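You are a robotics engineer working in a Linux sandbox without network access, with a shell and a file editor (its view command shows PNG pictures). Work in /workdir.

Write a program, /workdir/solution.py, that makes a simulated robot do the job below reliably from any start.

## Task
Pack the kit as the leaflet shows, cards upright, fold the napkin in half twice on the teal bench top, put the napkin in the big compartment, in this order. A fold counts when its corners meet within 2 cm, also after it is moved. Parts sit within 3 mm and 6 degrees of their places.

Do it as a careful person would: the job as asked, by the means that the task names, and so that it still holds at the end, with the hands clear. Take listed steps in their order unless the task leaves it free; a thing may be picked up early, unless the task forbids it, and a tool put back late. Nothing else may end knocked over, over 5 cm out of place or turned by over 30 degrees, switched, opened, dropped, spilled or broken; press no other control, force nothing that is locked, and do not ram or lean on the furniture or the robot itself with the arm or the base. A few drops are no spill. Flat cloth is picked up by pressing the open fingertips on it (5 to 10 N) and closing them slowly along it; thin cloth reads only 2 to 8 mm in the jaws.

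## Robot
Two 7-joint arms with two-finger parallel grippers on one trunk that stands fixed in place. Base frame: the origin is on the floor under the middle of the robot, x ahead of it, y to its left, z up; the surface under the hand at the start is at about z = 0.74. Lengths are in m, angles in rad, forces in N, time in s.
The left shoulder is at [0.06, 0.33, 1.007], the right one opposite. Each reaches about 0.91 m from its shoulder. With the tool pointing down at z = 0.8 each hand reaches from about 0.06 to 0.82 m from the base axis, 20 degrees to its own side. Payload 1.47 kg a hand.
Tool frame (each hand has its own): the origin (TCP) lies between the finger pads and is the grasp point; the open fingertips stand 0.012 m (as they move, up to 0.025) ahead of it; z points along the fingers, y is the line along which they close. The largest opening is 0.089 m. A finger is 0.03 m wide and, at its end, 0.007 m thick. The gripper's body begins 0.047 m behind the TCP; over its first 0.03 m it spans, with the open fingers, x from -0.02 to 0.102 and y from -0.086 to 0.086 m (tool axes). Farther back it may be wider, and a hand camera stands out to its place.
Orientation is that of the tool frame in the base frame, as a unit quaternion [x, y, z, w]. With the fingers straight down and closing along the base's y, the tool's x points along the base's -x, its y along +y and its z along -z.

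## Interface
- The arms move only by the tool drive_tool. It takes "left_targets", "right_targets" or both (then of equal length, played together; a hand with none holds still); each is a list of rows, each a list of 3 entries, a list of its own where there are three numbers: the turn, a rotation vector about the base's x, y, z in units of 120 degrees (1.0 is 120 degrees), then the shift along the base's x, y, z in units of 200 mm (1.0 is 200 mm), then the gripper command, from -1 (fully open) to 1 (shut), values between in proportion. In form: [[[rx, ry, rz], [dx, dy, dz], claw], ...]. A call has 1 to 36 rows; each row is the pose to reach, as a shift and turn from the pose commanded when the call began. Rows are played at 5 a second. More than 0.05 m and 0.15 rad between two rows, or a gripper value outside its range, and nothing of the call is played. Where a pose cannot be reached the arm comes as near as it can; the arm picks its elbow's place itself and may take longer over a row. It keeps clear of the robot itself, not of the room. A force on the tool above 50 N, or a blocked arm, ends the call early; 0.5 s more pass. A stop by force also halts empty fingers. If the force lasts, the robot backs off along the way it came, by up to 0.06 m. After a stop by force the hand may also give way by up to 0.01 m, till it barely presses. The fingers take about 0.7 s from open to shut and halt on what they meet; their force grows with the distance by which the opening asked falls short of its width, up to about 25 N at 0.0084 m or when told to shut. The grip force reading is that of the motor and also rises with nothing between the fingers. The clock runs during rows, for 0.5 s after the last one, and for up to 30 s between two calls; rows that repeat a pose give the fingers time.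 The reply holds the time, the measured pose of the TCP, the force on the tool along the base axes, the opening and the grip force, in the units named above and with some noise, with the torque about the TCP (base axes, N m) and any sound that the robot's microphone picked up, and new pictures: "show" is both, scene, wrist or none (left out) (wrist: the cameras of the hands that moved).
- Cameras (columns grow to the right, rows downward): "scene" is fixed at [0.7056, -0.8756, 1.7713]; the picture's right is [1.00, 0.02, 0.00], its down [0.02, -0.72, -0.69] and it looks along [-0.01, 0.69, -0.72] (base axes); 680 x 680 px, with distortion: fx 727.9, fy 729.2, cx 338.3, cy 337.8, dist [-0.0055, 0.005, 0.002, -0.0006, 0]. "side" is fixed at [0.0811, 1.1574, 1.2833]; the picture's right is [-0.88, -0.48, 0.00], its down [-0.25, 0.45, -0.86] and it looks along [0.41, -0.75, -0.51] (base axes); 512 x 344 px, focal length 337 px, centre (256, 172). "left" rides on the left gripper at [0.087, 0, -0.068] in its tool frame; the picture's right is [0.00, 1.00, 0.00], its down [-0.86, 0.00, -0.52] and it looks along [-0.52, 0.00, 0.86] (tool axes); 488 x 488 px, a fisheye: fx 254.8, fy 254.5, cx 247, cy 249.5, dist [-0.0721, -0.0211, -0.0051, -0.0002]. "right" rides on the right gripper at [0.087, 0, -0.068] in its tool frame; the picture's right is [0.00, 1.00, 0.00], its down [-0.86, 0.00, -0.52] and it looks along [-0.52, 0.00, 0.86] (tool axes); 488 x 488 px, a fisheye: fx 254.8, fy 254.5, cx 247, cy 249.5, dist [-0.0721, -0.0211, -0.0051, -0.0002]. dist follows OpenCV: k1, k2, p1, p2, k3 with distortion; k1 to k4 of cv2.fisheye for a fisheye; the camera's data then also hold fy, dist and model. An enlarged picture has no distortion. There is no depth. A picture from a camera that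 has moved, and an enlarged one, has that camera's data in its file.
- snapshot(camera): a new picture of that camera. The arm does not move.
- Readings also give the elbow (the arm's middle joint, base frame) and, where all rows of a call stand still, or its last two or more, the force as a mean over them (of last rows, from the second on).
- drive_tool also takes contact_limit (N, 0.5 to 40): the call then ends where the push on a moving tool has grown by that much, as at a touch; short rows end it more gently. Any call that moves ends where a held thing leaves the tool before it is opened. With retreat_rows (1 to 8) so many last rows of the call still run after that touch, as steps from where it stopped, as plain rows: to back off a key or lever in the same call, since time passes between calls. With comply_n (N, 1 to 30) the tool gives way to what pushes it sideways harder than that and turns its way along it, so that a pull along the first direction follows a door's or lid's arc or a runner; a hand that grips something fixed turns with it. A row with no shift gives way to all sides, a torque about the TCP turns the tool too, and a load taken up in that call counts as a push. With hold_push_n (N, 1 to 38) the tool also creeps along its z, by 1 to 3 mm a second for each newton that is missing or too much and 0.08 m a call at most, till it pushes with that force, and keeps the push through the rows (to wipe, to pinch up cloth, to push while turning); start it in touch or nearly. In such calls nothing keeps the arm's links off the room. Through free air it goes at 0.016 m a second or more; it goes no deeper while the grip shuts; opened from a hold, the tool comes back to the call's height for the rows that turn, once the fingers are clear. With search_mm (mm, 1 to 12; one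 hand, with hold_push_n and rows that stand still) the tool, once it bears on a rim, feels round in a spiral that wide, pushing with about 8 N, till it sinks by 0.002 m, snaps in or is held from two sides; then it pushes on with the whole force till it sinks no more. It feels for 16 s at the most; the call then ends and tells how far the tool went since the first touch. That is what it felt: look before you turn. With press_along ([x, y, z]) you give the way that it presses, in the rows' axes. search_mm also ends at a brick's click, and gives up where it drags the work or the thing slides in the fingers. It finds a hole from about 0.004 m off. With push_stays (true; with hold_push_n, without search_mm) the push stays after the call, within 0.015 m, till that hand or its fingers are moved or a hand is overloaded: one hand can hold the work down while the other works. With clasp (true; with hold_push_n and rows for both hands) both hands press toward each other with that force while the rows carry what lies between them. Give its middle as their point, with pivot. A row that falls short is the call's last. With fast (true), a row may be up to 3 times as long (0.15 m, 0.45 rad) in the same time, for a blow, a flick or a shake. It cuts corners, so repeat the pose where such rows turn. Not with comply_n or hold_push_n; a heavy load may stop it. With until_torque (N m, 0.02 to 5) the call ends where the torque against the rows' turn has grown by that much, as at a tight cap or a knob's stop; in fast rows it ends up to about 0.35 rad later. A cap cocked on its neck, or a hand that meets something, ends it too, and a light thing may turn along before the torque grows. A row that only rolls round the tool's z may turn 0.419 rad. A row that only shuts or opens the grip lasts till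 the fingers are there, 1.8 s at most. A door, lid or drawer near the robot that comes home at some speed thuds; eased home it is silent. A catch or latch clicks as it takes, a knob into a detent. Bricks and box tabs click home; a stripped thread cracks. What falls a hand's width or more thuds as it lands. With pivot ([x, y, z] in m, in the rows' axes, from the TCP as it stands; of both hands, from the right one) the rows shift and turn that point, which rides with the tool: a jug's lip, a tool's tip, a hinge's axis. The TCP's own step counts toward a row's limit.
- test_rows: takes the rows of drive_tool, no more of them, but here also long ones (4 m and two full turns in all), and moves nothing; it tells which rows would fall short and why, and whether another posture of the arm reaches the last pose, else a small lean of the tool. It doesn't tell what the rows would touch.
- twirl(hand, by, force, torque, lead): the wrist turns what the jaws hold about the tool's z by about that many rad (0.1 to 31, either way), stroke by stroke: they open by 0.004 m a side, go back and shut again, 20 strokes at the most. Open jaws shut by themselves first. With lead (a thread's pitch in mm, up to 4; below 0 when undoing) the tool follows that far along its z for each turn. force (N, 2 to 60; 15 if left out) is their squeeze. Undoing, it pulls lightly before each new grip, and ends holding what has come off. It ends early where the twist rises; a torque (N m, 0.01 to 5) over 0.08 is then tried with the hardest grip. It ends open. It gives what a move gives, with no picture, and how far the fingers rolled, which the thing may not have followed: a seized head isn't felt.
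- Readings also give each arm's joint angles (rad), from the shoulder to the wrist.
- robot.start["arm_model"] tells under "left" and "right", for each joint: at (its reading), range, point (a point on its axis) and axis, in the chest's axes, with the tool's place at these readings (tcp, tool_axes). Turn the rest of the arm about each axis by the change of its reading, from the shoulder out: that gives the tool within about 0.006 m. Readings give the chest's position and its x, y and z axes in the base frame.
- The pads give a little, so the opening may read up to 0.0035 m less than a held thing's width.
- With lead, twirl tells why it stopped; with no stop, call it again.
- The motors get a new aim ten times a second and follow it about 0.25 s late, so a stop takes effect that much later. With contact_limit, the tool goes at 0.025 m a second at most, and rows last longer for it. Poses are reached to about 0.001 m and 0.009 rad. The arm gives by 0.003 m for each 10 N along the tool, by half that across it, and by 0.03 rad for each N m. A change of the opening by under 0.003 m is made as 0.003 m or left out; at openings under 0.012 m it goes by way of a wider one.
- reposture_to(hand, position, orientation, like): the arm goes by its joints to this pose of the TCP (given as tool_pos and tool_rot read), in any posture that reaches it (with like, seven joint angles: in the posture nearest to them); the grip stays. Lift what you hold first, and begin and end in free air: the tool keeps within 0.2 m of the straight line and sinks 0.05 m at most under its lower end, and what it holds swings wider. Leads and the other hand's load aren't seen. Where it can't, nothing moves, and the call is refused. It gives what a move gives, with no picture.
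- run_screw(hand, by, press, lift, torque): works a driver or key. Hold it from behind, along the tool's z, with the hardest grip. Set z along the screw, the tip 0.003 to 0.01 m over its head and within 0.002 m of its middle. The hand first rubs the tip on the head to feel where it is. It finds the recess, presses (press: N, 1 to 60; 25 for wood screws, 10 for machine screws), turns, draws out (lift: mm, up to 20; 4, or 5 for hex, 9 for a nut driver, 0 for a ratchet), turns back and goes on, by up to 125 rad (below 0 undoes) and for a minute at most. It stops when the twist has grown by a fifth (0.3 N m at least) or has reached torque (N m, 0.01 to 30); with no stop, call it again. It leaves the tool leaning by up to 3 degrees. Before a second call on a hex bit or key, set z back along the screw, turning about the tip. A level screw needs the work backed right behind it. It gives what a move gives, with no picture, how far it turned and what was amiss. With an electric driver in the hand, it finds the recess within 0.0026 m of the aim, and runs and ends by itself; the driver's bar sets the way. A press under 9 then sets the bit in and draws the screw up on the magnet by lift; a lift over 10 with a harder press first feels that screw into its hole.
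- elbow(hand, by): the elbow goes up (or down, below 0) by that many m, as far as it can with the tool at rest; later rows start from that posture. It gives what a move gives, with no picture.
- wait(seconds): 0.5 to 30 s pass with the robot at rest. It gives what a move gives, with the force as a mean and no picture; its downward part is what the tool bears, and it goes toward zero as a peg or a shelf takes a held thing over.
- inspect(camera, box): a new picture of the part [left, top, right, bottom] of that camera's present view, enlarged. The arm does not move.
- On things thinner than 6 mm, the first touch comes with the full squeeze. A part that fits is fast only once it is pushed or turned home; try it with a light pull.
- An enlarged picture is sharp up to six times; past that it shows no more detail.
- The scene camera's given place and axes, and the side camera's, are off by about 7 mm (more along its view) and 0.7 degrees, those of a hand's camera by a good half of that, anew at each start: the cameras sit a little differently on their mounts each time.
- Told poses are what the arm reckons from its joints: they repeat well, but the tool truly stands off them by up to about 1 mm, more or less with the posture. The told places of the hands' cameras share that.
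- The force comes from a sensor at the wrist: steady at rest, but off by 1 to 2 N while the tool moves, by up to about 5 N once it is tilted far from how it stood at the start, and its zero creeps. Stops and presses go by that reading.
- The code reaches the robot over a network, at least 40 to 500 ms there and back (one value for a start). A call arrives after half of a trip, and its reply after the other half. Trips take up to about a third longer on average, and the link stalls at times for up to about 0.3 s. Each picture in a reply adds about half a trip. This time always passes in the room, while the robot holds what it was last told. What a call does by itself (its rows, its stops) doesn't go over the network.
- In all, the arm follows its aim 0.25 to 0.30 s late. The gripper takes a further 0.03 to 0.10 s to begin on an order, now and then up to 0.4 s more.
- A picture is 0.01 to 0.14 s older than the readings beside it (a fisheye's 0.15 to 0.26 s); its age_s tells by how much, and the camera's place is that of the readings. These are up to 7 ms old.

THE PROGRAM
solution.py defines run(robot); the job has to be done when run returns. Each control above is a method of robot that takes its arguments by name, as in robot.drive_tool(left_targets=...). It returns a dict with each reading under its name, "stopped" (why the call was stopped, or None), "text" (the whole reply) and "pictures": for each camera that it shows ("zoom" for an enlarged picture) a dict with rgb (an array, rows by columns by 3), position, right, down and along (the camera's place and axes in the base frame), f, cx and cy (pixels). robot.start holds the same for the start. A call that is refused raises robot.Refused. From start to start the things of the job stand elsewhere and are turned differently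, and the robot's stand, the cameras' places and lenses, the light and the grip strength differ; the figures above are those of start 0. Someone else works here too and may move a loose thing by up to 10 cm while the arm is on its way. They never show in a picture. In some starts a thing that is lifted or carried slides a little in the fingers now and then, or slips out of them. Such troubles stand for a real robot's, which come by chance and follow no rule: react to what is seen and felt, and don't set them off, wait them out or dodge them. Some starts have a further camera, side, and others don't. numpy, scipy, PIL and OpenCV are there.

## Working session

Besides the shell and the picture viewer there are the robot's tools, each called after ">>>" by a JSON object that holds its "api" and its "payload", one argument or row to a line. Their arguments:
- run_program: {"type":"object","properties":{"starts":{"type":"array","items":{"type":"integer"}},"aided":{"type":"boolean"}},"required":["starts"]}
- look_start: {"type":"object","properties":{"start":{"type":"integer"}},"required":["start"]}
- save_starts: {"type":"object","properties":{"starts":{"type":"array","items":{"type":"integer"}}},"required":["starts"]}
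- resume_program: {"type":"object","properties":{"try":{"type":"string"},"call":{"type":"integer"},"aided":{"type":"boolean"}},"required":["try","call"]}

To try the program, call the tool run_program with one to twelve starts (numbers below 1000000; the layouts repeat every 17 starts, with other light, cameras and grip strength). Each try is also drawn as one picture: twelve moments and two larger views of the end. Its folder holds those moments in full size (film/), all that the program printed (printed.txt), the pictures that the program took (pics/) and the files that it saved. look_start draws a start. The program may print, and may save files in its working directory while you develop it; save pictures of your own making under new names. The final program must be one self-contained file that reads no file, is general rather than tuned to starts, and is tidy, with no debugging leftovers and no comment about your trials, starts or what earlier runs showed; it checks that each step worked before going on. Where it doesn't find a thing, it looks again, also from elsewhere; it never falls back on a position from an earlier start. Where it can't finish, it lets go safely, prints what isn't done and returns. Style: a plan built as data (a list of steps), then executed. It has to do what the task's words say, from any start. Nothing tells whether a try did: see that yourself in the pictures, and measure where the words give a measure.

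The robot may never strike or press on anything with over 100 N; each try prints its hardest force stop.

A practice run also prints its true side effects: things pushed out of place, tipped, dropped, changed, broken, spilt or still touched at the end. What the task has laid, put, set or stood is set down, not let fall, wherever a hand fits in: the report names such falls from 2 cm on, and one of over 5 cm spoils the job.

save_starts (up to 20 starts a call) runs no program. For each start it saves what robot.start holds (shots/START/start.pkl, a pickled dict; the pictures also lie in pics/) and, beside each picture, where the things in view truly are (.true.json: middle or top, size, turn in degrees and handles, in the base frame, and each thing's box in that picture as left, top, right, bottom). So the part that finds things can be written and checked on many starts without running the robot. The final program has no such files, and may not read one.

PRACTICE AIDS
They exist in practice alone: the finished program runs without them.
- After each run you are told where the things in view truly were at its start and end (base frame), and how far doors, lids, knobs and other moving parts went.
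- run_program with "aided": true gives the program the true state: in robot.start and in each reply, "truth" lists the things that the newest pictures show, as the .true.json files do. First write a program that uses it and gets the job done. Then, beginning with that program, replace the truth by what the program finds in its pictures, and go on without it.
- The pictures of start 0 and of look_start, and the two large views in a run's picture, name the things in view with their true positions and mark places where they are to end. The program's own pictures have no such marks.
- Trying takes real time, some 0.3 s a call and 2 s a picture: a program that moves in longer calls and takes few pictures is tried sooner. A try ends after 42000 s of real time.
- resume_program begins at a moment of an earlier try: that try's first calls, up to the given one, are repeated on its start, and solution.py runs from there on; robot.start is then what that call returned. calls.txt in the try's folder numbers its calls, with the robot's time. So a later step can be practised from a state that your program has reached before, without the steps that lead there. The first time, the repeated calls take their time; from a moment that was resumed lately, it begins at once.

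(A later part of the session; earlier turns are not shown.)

```bash
cd /workdir; ls; ls dev; wc -l dev/p*_*.py
```

```text
__pycache__
b.sh
dev
pics
runs
shots
solution.py
start0
tools_montage.py
base.py
cal.py
core.py
dbg.py
e1.py
e2.py
e3.py
e4.py
e5.py
e6.py
e7.py
e8.py
e9.py
e_calib.py
fitgeo.py
fix006.pkl
k1.py
k2.py
k3.py
lib.py
mkresume.py
nap.py
nx.py
old_fold.py
old_fold2.py
p0_base.py
p1_hand.py
p2_edges.py
p3_kit.py
p4_parts.py
p5_plan.py
p6_pack.py
p7_napkin.py
p8_fold.py
pk.py
plan_t.py
rc.py
rect.py
res.py
show.py
  218 dev/p0_base.py
  191 dev/p1_hand.py
  191 dev/p2_edges.py
  104 dev/p3_kit.py
  162 dev/p4_parts.py
   86 dev/p5_plan.py
  306 dev/p6_pack.py
   56 dev/p7_napkin.py
  198 dev/p8_fold.py
   20 dev/plan_t.py
 1532 total
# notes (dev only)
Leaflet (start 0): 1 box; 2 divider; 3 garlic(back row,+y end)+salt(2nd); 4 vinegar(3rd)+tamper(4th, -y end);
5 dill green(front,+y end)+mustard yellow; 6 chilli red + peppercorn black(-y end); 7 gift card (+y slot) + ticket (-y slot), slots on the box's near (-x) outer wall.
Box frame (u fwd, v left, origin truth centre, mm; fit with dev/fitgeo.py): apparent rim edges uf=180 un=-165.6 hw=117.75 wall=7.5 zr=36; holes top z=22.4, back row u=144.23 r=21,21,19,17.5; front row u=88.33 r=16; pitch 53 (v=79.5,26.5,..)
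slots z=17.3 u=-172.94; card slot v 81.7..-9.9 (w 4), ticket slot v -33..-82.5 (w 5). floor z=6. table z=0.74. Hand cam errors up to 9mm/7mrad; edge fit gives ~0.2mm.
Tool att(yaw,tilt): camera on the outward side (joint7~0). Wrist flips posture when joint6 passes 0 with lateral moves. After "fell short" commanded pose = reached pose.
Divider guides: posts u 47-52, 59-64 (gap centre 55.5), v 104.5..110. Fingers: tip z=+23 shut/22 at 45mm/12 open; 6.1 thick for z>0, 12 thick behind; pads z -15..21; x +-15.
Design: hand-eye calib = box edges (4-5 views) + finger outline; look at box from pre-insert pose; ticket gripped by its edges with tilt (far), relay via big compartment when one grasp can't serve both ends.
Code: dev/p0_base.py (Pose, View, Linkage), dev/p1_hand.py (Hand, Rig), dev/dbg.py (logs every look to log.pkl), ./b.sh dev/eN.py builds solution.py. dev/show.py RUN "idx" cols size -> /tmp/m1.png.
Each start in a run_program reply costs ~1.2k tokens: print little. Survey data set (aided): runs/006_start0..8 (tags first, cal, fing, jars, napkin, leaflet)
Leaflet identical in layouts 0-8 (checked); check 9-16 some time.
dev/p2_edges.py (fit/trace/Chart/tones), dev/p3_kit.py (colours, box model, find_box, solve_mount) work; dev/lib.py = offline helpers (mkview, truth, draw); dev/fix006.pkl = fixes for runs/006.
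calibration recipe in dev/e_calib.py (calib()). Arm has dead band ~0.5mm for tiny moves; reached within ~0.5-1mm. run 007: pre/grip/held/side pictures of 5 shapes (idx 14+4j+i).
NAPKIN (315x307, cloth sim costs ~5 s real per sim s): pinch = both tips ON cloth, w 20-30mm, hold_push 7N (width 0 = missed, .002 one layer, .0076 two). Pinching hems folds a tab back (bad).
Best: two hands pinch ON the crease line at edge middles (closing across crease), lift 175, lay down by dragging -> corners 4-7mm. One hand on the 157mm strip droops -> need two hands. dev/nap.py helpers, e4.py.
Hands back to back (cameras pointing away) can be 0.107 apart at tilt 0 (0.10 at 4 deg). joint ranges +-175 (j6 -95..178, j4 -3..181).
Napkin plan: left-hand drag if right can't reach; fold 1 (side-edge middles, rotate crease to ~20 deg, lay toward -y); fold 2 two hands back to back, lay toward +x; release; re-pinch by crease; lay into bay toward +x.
dev/p7_napkin.py (Cloth, find_cloth) good; dev/p8_fold.py (drag + fold 1 work, run 015). Build: ./b.sh dev/cal.py dev/e6.py. Pinch must close ALONG a free edge. Fold 2 pinch (w40, 7.5N) took only the top layer (width .0026).
```

```bash
cd /workdir; cat dev/p8_fold.py
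```

```text
def touch_down(rig, spots, opening, layers):
    """Brings each hand's open fingertips just over its spot (point, yaw, tilt) on the cloth."""
    poses = {hand: tips_at(point + (0.003 + 0.0015 * layers) * UP, yaw, tilt, opening) for hand, (point, yaw, tilt) in spots.items()}
    middle = np.mean([pose.p for pose in poses.values()], 0)
    for hand, pose in poses.items():
        hand.grip(opening)
        apart = (pose.p - middle) * max(0, 0.14 / (norm(pose.p - middle) + 1e-9) - 1)
        hand.go(hand.arm.eased(pose + (0.07 * UP + apart)))
    rig.move({hand: [pose + 0.02 * UP, pose] for hand, pose in poses.items()}, pace=0.025)


def stroke(rig, hands, start, end, force, way=0 * UP):
    """Presses the fingertips on the cloth and slowly shuts or opens them; given a way, only the finger on that side moves."""
    wide = max(start, end)
    ramp = [*np.linspace(wide, wide - 0.016, 5), *np.arange(wide - 0.022, 0.0135, -0.006), 0]
    widths = [start] * 6 + (ramp if start > end else ramp[::-1]) + [end] * 3
    shifts = [(width - start) / 2 * way + 0.6 * (fingertip(width) - fingertip(start)) * UP for width in widths]
    rig.play({hand: [hand.pose + shift for shift in shifts] for hand in hands},
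             {hand: [claw_for(width) for width in widths] for hand in hands}, hold_push_n=force, press_along=[0, 0, -1])
    say(' stroke', [(h.width, float(h.read('finger_force')), float(h.read('contact_force')[2])) for h in hands], rig.reading['clock'])


def pinch(rig, spots, opening, layers, aside, way=0 * UP):
    """Gathers a pleat in each hand. If a loop of it props the jaws open, undoes it and tries a little aside."""
    touch_down(rig, spots, opening, layers)
    poses = {hand: hand.pose for hand in spots}
    for share in (1, -2):
        stroke(rig, spots, opening, 0, PRESS[layers], way)
        rig.move({hand: [hand.pose + 0.007 * UP] for hand in spots}, hold=2)
        say('pinch', [(h.name, h.width, float(h.read('finger_force'))) for h in spots])
        amiss = [hand for hand in spots if not 0.001 < hand.width < 0.007]
        if not amiss:
            return
        if max(hand.width for hand in spots) > 0.02: break
        rig.move({hand: [hand.pose + -0.003 * UP] for hand in spots})
        stroke(rig, spots, 0, opening, 7, way)
        poses = {hand: pose + share * (hand in amiss) * aside for hand, pose in poses.items()}
        rig.move({hand: [hand.pose + 0.012 * UP, pose + 0.008 * UP, pose] for hand, pose in poses.items()})
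    raise Trouble('the napkin cannot be pinched')


def let_go(rig, way, opening, wipe):
    """Opens the fingers ahead, wipes the pleat over with the finger behind it, and lifts the hands."""
    steps = [(share * opening, 0.0) for share in (0.35, 0.7, 1, 1)] + [(opening, share) for share in (0.3, 0.6, 1)]
    paths = {hand: [hand.pose + (width / 2 * (way + abs(hand.pose.R[2, 1]) * UP) + share * (wipe * way + 0.008 * UP))
                    for width, share in steps] for hand in rig.hands}
    rig.play(paths, {hand: [claw_for(width) for width, _ in steps] for hand in rig.hands})
    rig.move({hand: [hand.arm.eased(hand.pose + 0.1 * UP)] for hand in rig.hands})


def tip_frame(hand):
    return upright(hand.pose([0, 0, fingertip(hand.width)]), hand.pose.yaw)


def pair_frame(rig):
    """A frame between the fingertips of both hands, with x from the right to the left one."""
    right, left = tip_frame(rig.right).p, tip_frame(rig.left).p
    return upright((right + left) / 2, bearing(left - right))


def pull_taut(rig):
    """Draws the hands apart till the cloth between them pulls."""
    way = pair_frame(rig).R[:, 0]
    rig.move({hand: [hand.arm.eased(hand.pose + 0.023 * UP)] for hand in rig.hands}, pace=0.02, hold=1)
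    for step in [0.012] + [0.002] * 9:
        rig.move({hand: [hand.arm.eased(hand.pose + step * hand.side * way)] for hand in rig.hands}, hold=2)
        pull = -(rig.left.read('contact_force') - rig.right.read('contact_force')) @ way / 2
        if pull > 1.5:
            break
    say('taut', round(norm(rig.left.pose.p - rig.right.pose.p), 4), round(pull, 2))


def carry_cloth(rig, grips, start, frames, pace):
    stopped = rig.carry(grips, between(start, frames, pace))
    if stopped or any(hand.width < 0.001 for hand in grips):
        raise Trouble(f'the napkin cannot be carried: {stopped or "it slipped"}')


def hang_and_lay(rig, drop, end, way, rolls):
    """Lifts the cloth till it hangs by so much from both hands, and draws it out flat along the way till they are at the end.

    The hands lean along the way by the rolls: by the first while the cloth hangs, by the second at the end.
    """
    def rolled(frame, angle):
        return Pose(frame.p, turn(angle * np.cross(UP, way)) @ frame.R)

    frame = pair_frame(rig)
    grips = {hand: frame.inv() @ hand.pose for hand in rig.hands}
    touch = rolled(end, rolls[0]) + (drop * (UP - way) - 0.035 * way)
    begin = touch + (0.025 * UP - 0.018 * way)
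    end = rolled(end, rolls[1]) + 0.007 * np.sin(rolls[1]) * UP
    top = begin + 0.01 * UP
    carry_cloth(rig, grips, frame, [frame.at_height(top.p[2]), top, top, top], 0.03)
    probe(rig, 'hang', rig.hands, way)
    carry_cloth(rig, grips, top, [begin, touch, end + (0.016 * UP - 0.02 * way), end], 0.02)
    probe(rig, 'laid', rig.hands, way)


def slide(rig, point, yaw, layers, start, goal):
    """Presses the left hand's open fingertips on a point of the cloth, and slides it along from one frame to another."""
    hand = rig.left
    touch_down(rig, {hand: (point, yaw, 0.0)}, 0.08, layers)
    path = between(hand.pose, [goal @ start.inv() @ hand.pose], 0.02, 0.25)
    say('slide', hand.play([hand.pose] * 6 + path, hold_push_n=3, press_along=[0, 0, -1]))
    hand.move(hand.pose + 0.04 * UP)


def see_napkin(rig, near, height=0.4):
    """Looks down on the napkin, first over the given point and then round it."""
    hand = rig.left
    rig.right.park()
    hand.grip(OPEN)
    spots = [near + np.array(shift) for shift in ([0, 0, 0], [0, 0.15, 0], [-0.15, -0.15, 0], [0.1, 0, 0])]
    for _ in range(7):
        spot = np.clip(spots.pop(0), [0.36, -0.3, BENCH], [0.68, 0.65, BENCH])
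        hand.go(overhead(spot, 0, height), hold=3)
        view = hand.look()
        cloth = find_cloth(view)
        if cloth:
            pixels = view.project(cloth.outline)
            if view.inside(pixels, 12).all() and not sample(cv2.dilate(gripper_mask(view), np.ones((9, 9))), pixels).any():
                return cloth
            spots.insert(0, cloth.frame.p)
            height = min(0.48, height + 0.03)
        if not spots:
            break
    raise Trouble('the napkin is not to be seen whole')


def wall_line(box):
    """The y of the box's left side at its widest."""
    return box([[-0.18, 0.118, 0], [0.18, 0.118, 0]])[:, 1].max()


def first_spots(rig, cloth):
    right, left = cloth.line(np.pi / 2, 0.5, 0.02)
    yaw = bearing(left - right)
    return {rig.right: (right + OFF1[0] * heading(yaw + np.pi / 2), yaw, rad(4)), rig.left: (left + OFF1[1] * heading(yaw + np.pi / 2), yaw, 0.0)}


def draw_napkin_near(rig, box, cloth):
    """Slides the napkin toward the robot by its near edge, till the right hand reaches the middle of its side."""
    if rig.right.arm.spare(tips_at(*first_spots(rig, cloth)[rig.right], 0)) > 0.012:
        return cloth
    point, far = cloth.line(0, 0.5, 0.03)
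    start, goal = upright(point, bearing(far - point)), upright([0.31, wall_line(box) + 0.18, BENCH])
    slide(rig, point, start.yaw, 1, start, goal)
    return see_napkin(rig, goal([0.13, 0, 0]))


def fold_first(rig, box, cloth):
    half = cloth.sides(np.pi / 2)[1].mean() / 2
    pinch(rig, first_spots(rig, cloth), 0.036, 1, 0.003 * cloth.facing(0).R[:, 0])
    pull_taut(rig)
    strip = upright([0.43, min(wall_line(box) + 0.25, 0.335), BENCH + 0.005], rad(30))
    way = -strip.R[:, 1]
    hang_and_lay(rig, half - 0.014, strip + half / 2 * way, way, (rad(22), rad(10)))
    let_go(rig, way, 0.04, 0.025)
    return see_napkin(rig, strip.p, 0.34)


def fold_second(rig, box, cloth):
    half, along = cloth.sides(rad(120))[1].mean() / 2, cloth.facing(rad(30)).R[:, 0]
    right, left = cloth.line(rad(120), 0.5, INSET2) + np.outer(OFF2, along)
    yaw = bearing(left - right)
    pinch(rig, {rig.right: (right, yaw + np.pi, -rad(2)), rig.left: (left, yaw, 0.0)}, OPENING2, 2, 0.003 * along)
    crease = upright([0.45, wall_line(box) + 0.13, BENCH + 0.006], rad(105))
    way = crease.R[:, 1]
    hang_and_lay(rig, half - OPENING2 / 2, crease, way, (rad(42), rad(3)))
    let_go(rig, way, 0.055, 0.025)
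    return see_napkin(rig, crease.p - 0.04 * way, 0.28)


def turn_to_box(rig, box, cloth):
    """Slides the folded napkin round till its last crease faces the side of the big compartment."""
    start, goal = cloth.facing(rad(15)), box @ upright([BAY[0], 0.25, 0], np.pi / 2)
    slide(rig, start.p, start.yaw - rad(60), 4, start, goal)
    return see_napkin(rig, goal.p, 0.27)


def stow_napkin(rig, box, cloth):
    """Draws the napkin crease first over the box's side, and spreads it out again on the floor."""
    def over_box(y, z):
        return upright(box([BAY[0], y, z]), box.yaw)

    hand = rig.left
    point, far = cloth.line(np.pi / 2, 0.5, MID3)
    back = unit(far - point)
    pinch(rig, {hand: (point, bearing(back) - np.pi / 2, 0.0)}, 0.086, 4, 0.004 * back, -back)
    start = tip_frame(hand)
    path = [(0.17, 0.065), (0.0, 0.065), (-0.085, 0.032), (-0.075, 0.02), (-0.064, 0.012)]
    carry_cloth(rig, {hand: start.inv() @ hand.pose}, start, [over_box(*point) for point in path], 0.018)
    stroke(rig, [hand], 0, 0.086, 5, box.R[:, 1])
    hand.move(hand.arm.eased(hand.pose + 0.1 * UP))
OFF1, OFF2, INSET2, OPENING2, MID3 = (0.005, 0.003), (0.0, 0.002), 0.018, 0.084, 0.0645
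PRESS = {1: 7.5, 2: 10, 4: 12}
```

```bash
cd /workdir; cat dev/p0_base.py dev/p1_hand.py
```

```text
from functools import cached_property

import cv2
import numpy as np
from scipy.spatial.transform import Rotation

HANDS = ('left', 'right')
BENCH = 0.74
MM = 0.001
UP = np.array([0.0, 0.0, 1.0])
EYE = np.array([0.087, 0.0, -0.068])      # the hand camera in the tool frame
GAZE = np.array([-0.516, 0.0, 0.857])     # its line of sight
OPEN = 0.0887
CRUISE = BENCH + 0.2                      # the TCP's least height on its way
rad = np.radians
norm = np.linalg.norm


class Trouble(Exception):
    """A step that cannot be finished."""


class Slipped(Trouble):
    """What was held has left the fingers."""


# ---------------------------------------------------------------- geometry

def turn(vector):
    return cv2.Rodrigues(np.array(vector, float))[0]


def turn_of(matrix):
    return Rotation.from_matrix(matrix).as_rotvec()


def wrap(angle, period=2 * np.pi):
    return (angle + period / 2) % period - period / 2


def heading(angle):
    return np.array([np.cos(angle), np.sin(angle), 0.0])


def bearing(vector):
    return np.arctan2(vector[1], vector[0])


def unit(vectors):
    return vectors / (norm(vectors, axis=-1, keepdims=True) + 1e-12)


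class Pose:
    """A place and an attitude; pose @ other chains two, pose(points) maps points."""

    def __init__(self, p=(0, 0, 0), R=np.eye(3)):
        self.p, self.R = np.array(p, float), np.array(R, float)

    def __matmul__(self, other):
        return Pose(self(other.p), self.R @ other.R)

    def __call__(self, points):
        return np.asarray(points, float) @ self.R.T + self.p

    def __add__(self, shift):
        return Pose(self.p + shift, self.R)

    def inv(self):
        return Pose(-self.p @ self.R, self.R.T)

    def nudged(self, x):
        """Shifted by x[:3] and turned by x[3:], both in its own axes."""
        return self @ Pose(x[:3], turn(x[3:6]))

    def at_height(self, z):
        return Pose([self.p[0], self.p[1], z], self.R)

    def toward(self, other, share):
        return Pose(self.p + share * (other.p - self.p), turn(share * turn_of(other.R @ self.R.T)) @ self.R)

    def gap(self, other):
        return norm(other.p - self.p), norm(turn_of(other.R @ self.R.T))

    @property
    def yaw(self):
        return bearing(self.R[:, 0])


def upright(p, yaw=0.0):
    return Pose(p, turn([0, 0, yaw]))


def tool(p, yaw, tilt=0.0):
    """A tool pose: the camera stands out toward yaw, and the fingers lean that way by tilt."""
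    return Pose(p, turn([0, 0, yaw]) @ turn([0, -tilt, 0]) @ np.diag([1.0, -1.0, -1.0]))


def viewpoint(target, yaw, tilt, distance):
    """The tool pose whose camera looks straight at the target."""
    R = tool(target, yaw, tilt).R
    return Pose(np.asarray(target) - R @ (GAZE * distance + EYE), R)


def overhead(target, yaw, height, tilt=0.17):
    """The tool pose whose camera stands straight over the target."""
    R = tool(target, yaw, tilt).R
    return Pose(np.asarray(target) + height * UP - R @ EYE, R)


def corners(low, high):
    return np.array([[x, y, z] for x in (low[0], high[0]) for y in (low[1], high[1]) for z in (low[2], high[2])])


# ---------------------------------------------------------------- cameras

class View:
    """A picture, its lens, and the poses of the camera and of the hand that took it."""

    def __init__(self, data, hand=None, tcp=None, width=OPEN):
        self.rgb = data['rgb']
        u, _, vt = np.linalg.svd(np.array([data['right'], data['down'], data['along']], float).T)
        self.told = self.eye = Pose(data['position'], u @ vt)
        self.f = np.array([data['f'], data.get('fy', data['f'])])
        self.c = np.array([data['cx'], data['cy']]) - 0.5
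        self.model, self.k = data.get('model'), data.get('dist')
        self.hand, self.tcp, self.width = hand, tcp, width

    def bend(self, angle):
        a2 = angle * angle
        return angle * (1 + a2 * (self.k[0] + a2 * (self.k[1] + a2 * (self.k[2] + a2 * self.k[3]))))

    def project(self, points, eye=None):
        eye = eye or self.eye
        local = (np.asarray(points, float) - eye.p) @ eye.R
        xy, z = local[..., :2], local[..., 2:]
        if self.model == 'fisheye':
            r = norm(xy, axis=-1, keepdims=True) + 1e-12
            return xy / r * self.bend(np.minimum(np.arctan2(r, z), 1.35)) * self.f + self.c
        return xy / np.maximum(z, 1e-4) * self.f + self.c

    def inside(self, pixels, margin=3):
        ok = (pixels.min(-1) > margin) & (pixels[..., 0] < self.rgb.shape[1] - 1 - margin)
        ok &= pixels[..., 1] < self.rgb.shape[0] - 1 - margin
        return ok & (norm(pixels - self.c, axis=-1) < 236 - margin) if self.model == 'fisheye' else ok


def sample(image, pixels):
    """The image's values at an array of pixel positions."""
    flat = np.clip(pixels, -9, 9000).reshape(-1, 2).astype(np.float32)
    count = len(flat)
    flat = np.concatenate([flat, np.zeros((-count % 1024 or 1024, 2), np.float32)]).reshape(-1, 1024, 2)
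    values = cv2.remap(image, flat, None, cv2.INTER_LINEAR)
    return values.reshape(-1, *image.shape[2:])[:count].reshape(*pixels.shape[:-1], *image.shape[2:])


# ---------------------------------------------------------------- arms

class Linkage:
    """The joints of one arm, to tell which poses it reaches and in which posture."""

    def __init__(self, model, chest):
        self.zero = np.array(model['at'])
        self.limits = np.array(model['range'])
        self.points = chest(model['point'])
        self.axes = unit(np.array(model['axis'])) @ chest.R.T
        self.tcp = chest @ Pose(model['tcp'], np.array(model['tool_axes']).T)
        self.shoulder = self.points[0]

    def forward(self, joints):
        """The tool's pose, and the points and axes of the joints."""
        R, p, points, axes = np.eye(3), np.zeros(3), [], []
        for point, axis, angle in zip(self.points, self.axes, joints - self.zero):
            points.append(R @ point + p)
            axes.append(R @ axis)
            R = R @ turn(axis * angle)
            p = points[-1] - R @ point
        return Pose(p, R) @ self.tcp, np.array(points), np.array(axes)

    def spare(self, pose):
        """How much reach is left at this pose, with the wrist on the shoulder's side."""
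        way = self.shoulder - pose([0, 0, -0.247])
        along = way @ pose.R[:, 2]
        return 0.649 - np.hypot(along, norm(way - along * pose.R[:, 2]) - 0.076)

    def azimuth(self, point):
        return bearing(np.asarray(point) - self.shoulder)

    def eased(self, pose, spare=0.015):
        """The pose, leaning about the fingertips away from the shoulder as far as the reach needs."""
        tips, leaning = pose([0, 0, 0.023]), pose
        axis = heading(self.azimuth(pose.p) - np.pi / 2)
        for angle in np.arange(0.01, 0.9, 0.01):
            if self.spare(leaning) >= spare:
                break
            leaning = Pose(tips, turn(angle * axis)) @ (pose + -tips)
        return leaning

    def swing(self, pose):
        """How far the hand is turned from pointing its camera away from the shoulder."""
        return wrap(pose.yaw - self.azimuth(pose.p))

    def posture(self, pose):
        """Joint angles for the pose with the elbow up and the wrist unflipped, or None."""
        start = self.azimuth(pose.p)
        joints = np.array([start * self.axes[0, 2], 0.2, 0, 1.6, 0, 1.2, -self.swing(pose)])
        weights = np.array([1, 1, 0.6, 1, 0.6, 1, 1.5])
        for step in range(70):
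            now, points, axes = self.forward(joints)
            error = np.concatenate([pose.p - now.p, 0.3 * turn_of(pose.R @ now.R.T)])
            if step > 35 and norm(error) < 1e-4:
                inside = (joints > self.limits[:, 0] + 0.12) & (joints < self.limits[:, 1] - 0.12)
                return joints if inside.all() else None
            J = np.vstack([np.cross(axes, now.p - points).T, 0.3 * axes.T]) * weights
            inverse = J.T @ np.linalg.inv(J @ J.T + 2e-4 * np.eye(6))
            wish = -0.3 * joints * [0, 0, 1, 0, 1, 0, 0] * (step < 35)
            change = weights * (inverse @ (error - J @ wish) + wish)
            joints = joints + change * min(1, 0.3 / (abs(change).max() + 1e-9))
        return None


def claw_for(width):
    return float(np.clip(1 - 2 * width / 0.0893, -1, 1))


def easing(count):
    shares = np.arange(1, count + 1) / count
    return shares - 0.2 * np.sin(2 * np.pi * shares) / (2 * np.pi)


def between(start, goals, pace, arm=0.2):
    """Poses from start through the goals, at most pace apart, easing in and out of each leg."""
    poses = []
    for goal in goals:
        length, angle = start.gap(goal)
        count = int(np.ceil(1.2 * max(length / pace, angle / min(0.14, pace / arm), 1e-6)))
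        poses += [start.toward(goal, share) for share in easing(count)]
        start = goal
    return poses


def row(start, pose, claw):
    return [(turn_of(pose.R @ start.R.T) / rad(120)).tolist(), ((pose.p - start.p) / 0.2).tolist(), float(claw)]


class Hand:
    """One arm with its gripper and camera."""

    def __init__(self, rig, name):
        start = rig.robot.start
        self.rig, self.robot, self.name = rig, rig.robot, name
        chest = Pose(start['chest position'], np.array(start['chest axes']).T)
        self.arm = Linkage(start['arm_model'][name], chest)
        self.side = 1 if name == 'left' else -1
        self.rest = tool([0.4, 0.6 * self.side, 1.05], 0.6 * self.side, 0.1)
        self.claw = -1.0
        self.lens = View(start['pictures'][name])
        self.mount = self.pose.inv() @ self.lens.told
        self.fix = np.zeros(6)

    def read(self, what):
        return np.array(self.rig.reading[f'{self.name}_{what}'])

    @property
    def pose(self):
        return Pose(self.read('tool_pos'), Rotation.from_quat(self.read('tool_rot')).as_matrix())

    @property
    def width(self):
        return float(self.read('gripper_width'))

    def play(self, poses, claws=None, **options):
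        return self.rig.play({self: poses}, {self: claws} if claws is not None else {}, **options)

    def move(self, *goals, pace=0.045, hold=0, **options):
        return self.play(between(self.pose, goals, pace) + [goals[-1]] * hold, **options)

    def route(self, goal, height=CRUISE):
        """Three stations to the goal: up clear of the bench, half way round, and over the goal."""
        first, last = (pose.at_height(max(pose.p[2], height)) for pose in (self.pose, goal))
        half = first.toward(last, 0.5)
        swings = self.arm.swing(first), self.arm.swing(last)
        if abs(swings[0] - swings[1]) > 2:
            half = tool(half.p, self.arm.azimuth(half.p) + np.mean(swings))
        return [self.arm.eased(pose) for pose in (first, half, last)]

    def travel(self, stations, pace=0.045):
        """Goes through the stations in short legs, and undoes any twist that the upper arm gathers on the way."""
        for station in stations:
            start = self.pose
            count = int(start.gap(station)[0] / 0.22) + 1
            for k in range(count):
                pose = self.arm.eased(start.toward(station, (k + 1) / count))
                stopped = self.move(pose, pace=pace)
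                if self.wound and 'left the tool' not in (stopped or ''):
                    stopped = self.unwind(pose)
                if stopped and 'out of reach' not in stopped:
                    return stopped
        return stopped

    def go(self, goal, hold=0):
        """Takes the empty hand to the goal over the tops of things."""
        self.travel(self.route(goal))
        return self.move(goal, hold=hold)

    @property
    def wound(self):
        joints = self.read('joint angles')
        return abs(joints[2]) > (1.0 if joints[1] < 0.3 else 1.6) or abs(joints[4]) > 2.1

    def unwind(self, goal):
        """Rises, takes a plain posture well over the goal, and comes down on it."""
        high = self.arm.eased(goal.at_height(max(goal.p[2], BENCH + 0.27)))
        self.move(self.arm.eased(self.pose.at_height(high.p[2])))
        before = self.read('joint angles')
        ok = self.reposture(high)
        say(' UNWIND', self.name, ok, np.degrees(before).round(), np.degrees(self.read('joint angles')).round())
        return self.move(high, goal)

    def grip(self, width):
        """Sets the opening; a width of 0 squeezes with the full force."""
        return self.rig.grip([self], width)

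    def reposture(self, pose):
        joints = self.arm.posture(pose)
        if joints is None:
            return False
        try:
            self.rig.note(self.robot.reposture_to(
                hand=self.name, position=pose.p.tolist(), like=joints.tolist(),
                orientation=Rotation.from_matrix(pose.R).as_quat().tolist()))
        except self.robot.Refused:
            return False
        return True

    def park(self):
        if self.pose.gap(self.rest)[0] > 0.02:
            self.go(self.rest)

    def look(self, points=None, pad=5):
        """A new picture from this hand: the whole fisheye, or enlarged round the points."""
        if points is None:
            data = self.rig.note(self.robot.snapshot(camera=self.name))['pictures'][self.name]
        else:
            pixels = self.lens.project(points, (self.pose @ self.mount).nudged(self.fix))
            middle = np.clip((pixels.min(0) + pixels.max(0)) / 2, 60, 428)
            half = np.clip(np.ptp(pixels, axis=0).max() / 2 + pad, 30, 150)
            box = np.clip([middle - half, middle + half], 0, 488).ravel().astype(int).tolist()
            data = self.rig.note(self.robot.inspect(camera=self.name, box=box))['pictures']['zoom']
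        view = View(data, self, None, self.width)
        view.tcp = view.told @ self.mount.inv()
        view.eye = view.told.nudged(self.fix)
        return view


class Rig:
    """The robot with its latest readings."""

    def __init__(self, robot):
        self.robot, self.reading = robot, dict(robot.start)
        self.left, self.right = self.hands = [Hand(self, name) for name in HANDS]

    def other(self, hand):
        return self.left if hand is self.right else self.right

    def note(self, reply):
        self.reading.update(reply)
        return reply

    def play(self, paths, claws, **options):
        """Drives each hand through its poses, one a row; tells why that ended early, if it did."""
        starts = {hand: hand.pose for hand in paths}
        steps = {hand: [(starts[hand], hand.claw)] for hand in paths}
        for k, poses in enumerate(zip(*paths.values())):
            gaps = np.array([steps[hand][-1][0].gap(pose) for hand, pose in zip(paths, poses)])
            count = int((gaps / [0.049, 0.147]).max()) + 1
            for hand, pose in zip(paths, poses):
                last, claw = steps[hand][-1][0], claws[hand][k] if hand in claws else hand.claw
                steps[hand] += [(last.toward(pose, (j + 1) / count), claw) for j in range(count)]
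        for first in range(1, max(map(len, steps.values())), 36):
            rows = {}
            for hand in paths:
                part = steps[hand][first:first + 36]
                rows[hand.name + '_targets'] = [row(starts[hand], pose, claw) for pose, claw in part]
                starts[hand], hand.claw = part[-1]
            reply = self.note(self.robot.drive_tool(**rows, **options))
            short = [str(value) for key, value in reply.items() if 'out of reach' in key]
            if reply['stopped'] or short:
                return reply['stopped'] or 'out of reach: ' + short[0]
        return None

    def move(self, goals, pace=0.045, hold=0, **options):
        """Moves the hands together, each through its own list of goals."""
        paths = {hand: [hand.pose] for hand in goals}
        for leg in zip(*goals.values()):
            count = max(len(between(paths[hand][-1], [goal], pace)) for hand, goal in zip(goals, leg))
            for hand, goal in zip(goals, leg):
                paths[hand] += [paths[hand][-1].toward(goal, share) for share in easing(count)]
        return self.play({hand: path[1:] + path[-1:] * hold for hand, path in paths.items()}, {}, **options)

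    def go(self, goals, hold=0):
        """Takes the hands to their goals over the tops of things."""
        return self.move({hand: hand.route(goal) + [goal] for hand, goal in goals.items()}, hold=hold)

    def grip(self, hands, width, rows=2):
        return self.play({hand: [hand.pose] * rows for hand in hands}, {hand: [claw_for(width)] * rows for hand in hands})

    def carry(self, grips, frames):
        """Takes the hands along with a moving frame, in which grips gives their poses."""
        return self.play({hand: [hand.arm.eased(frame @ grip) for frame in frames] for hand, grip in grips.items()}, {})
```

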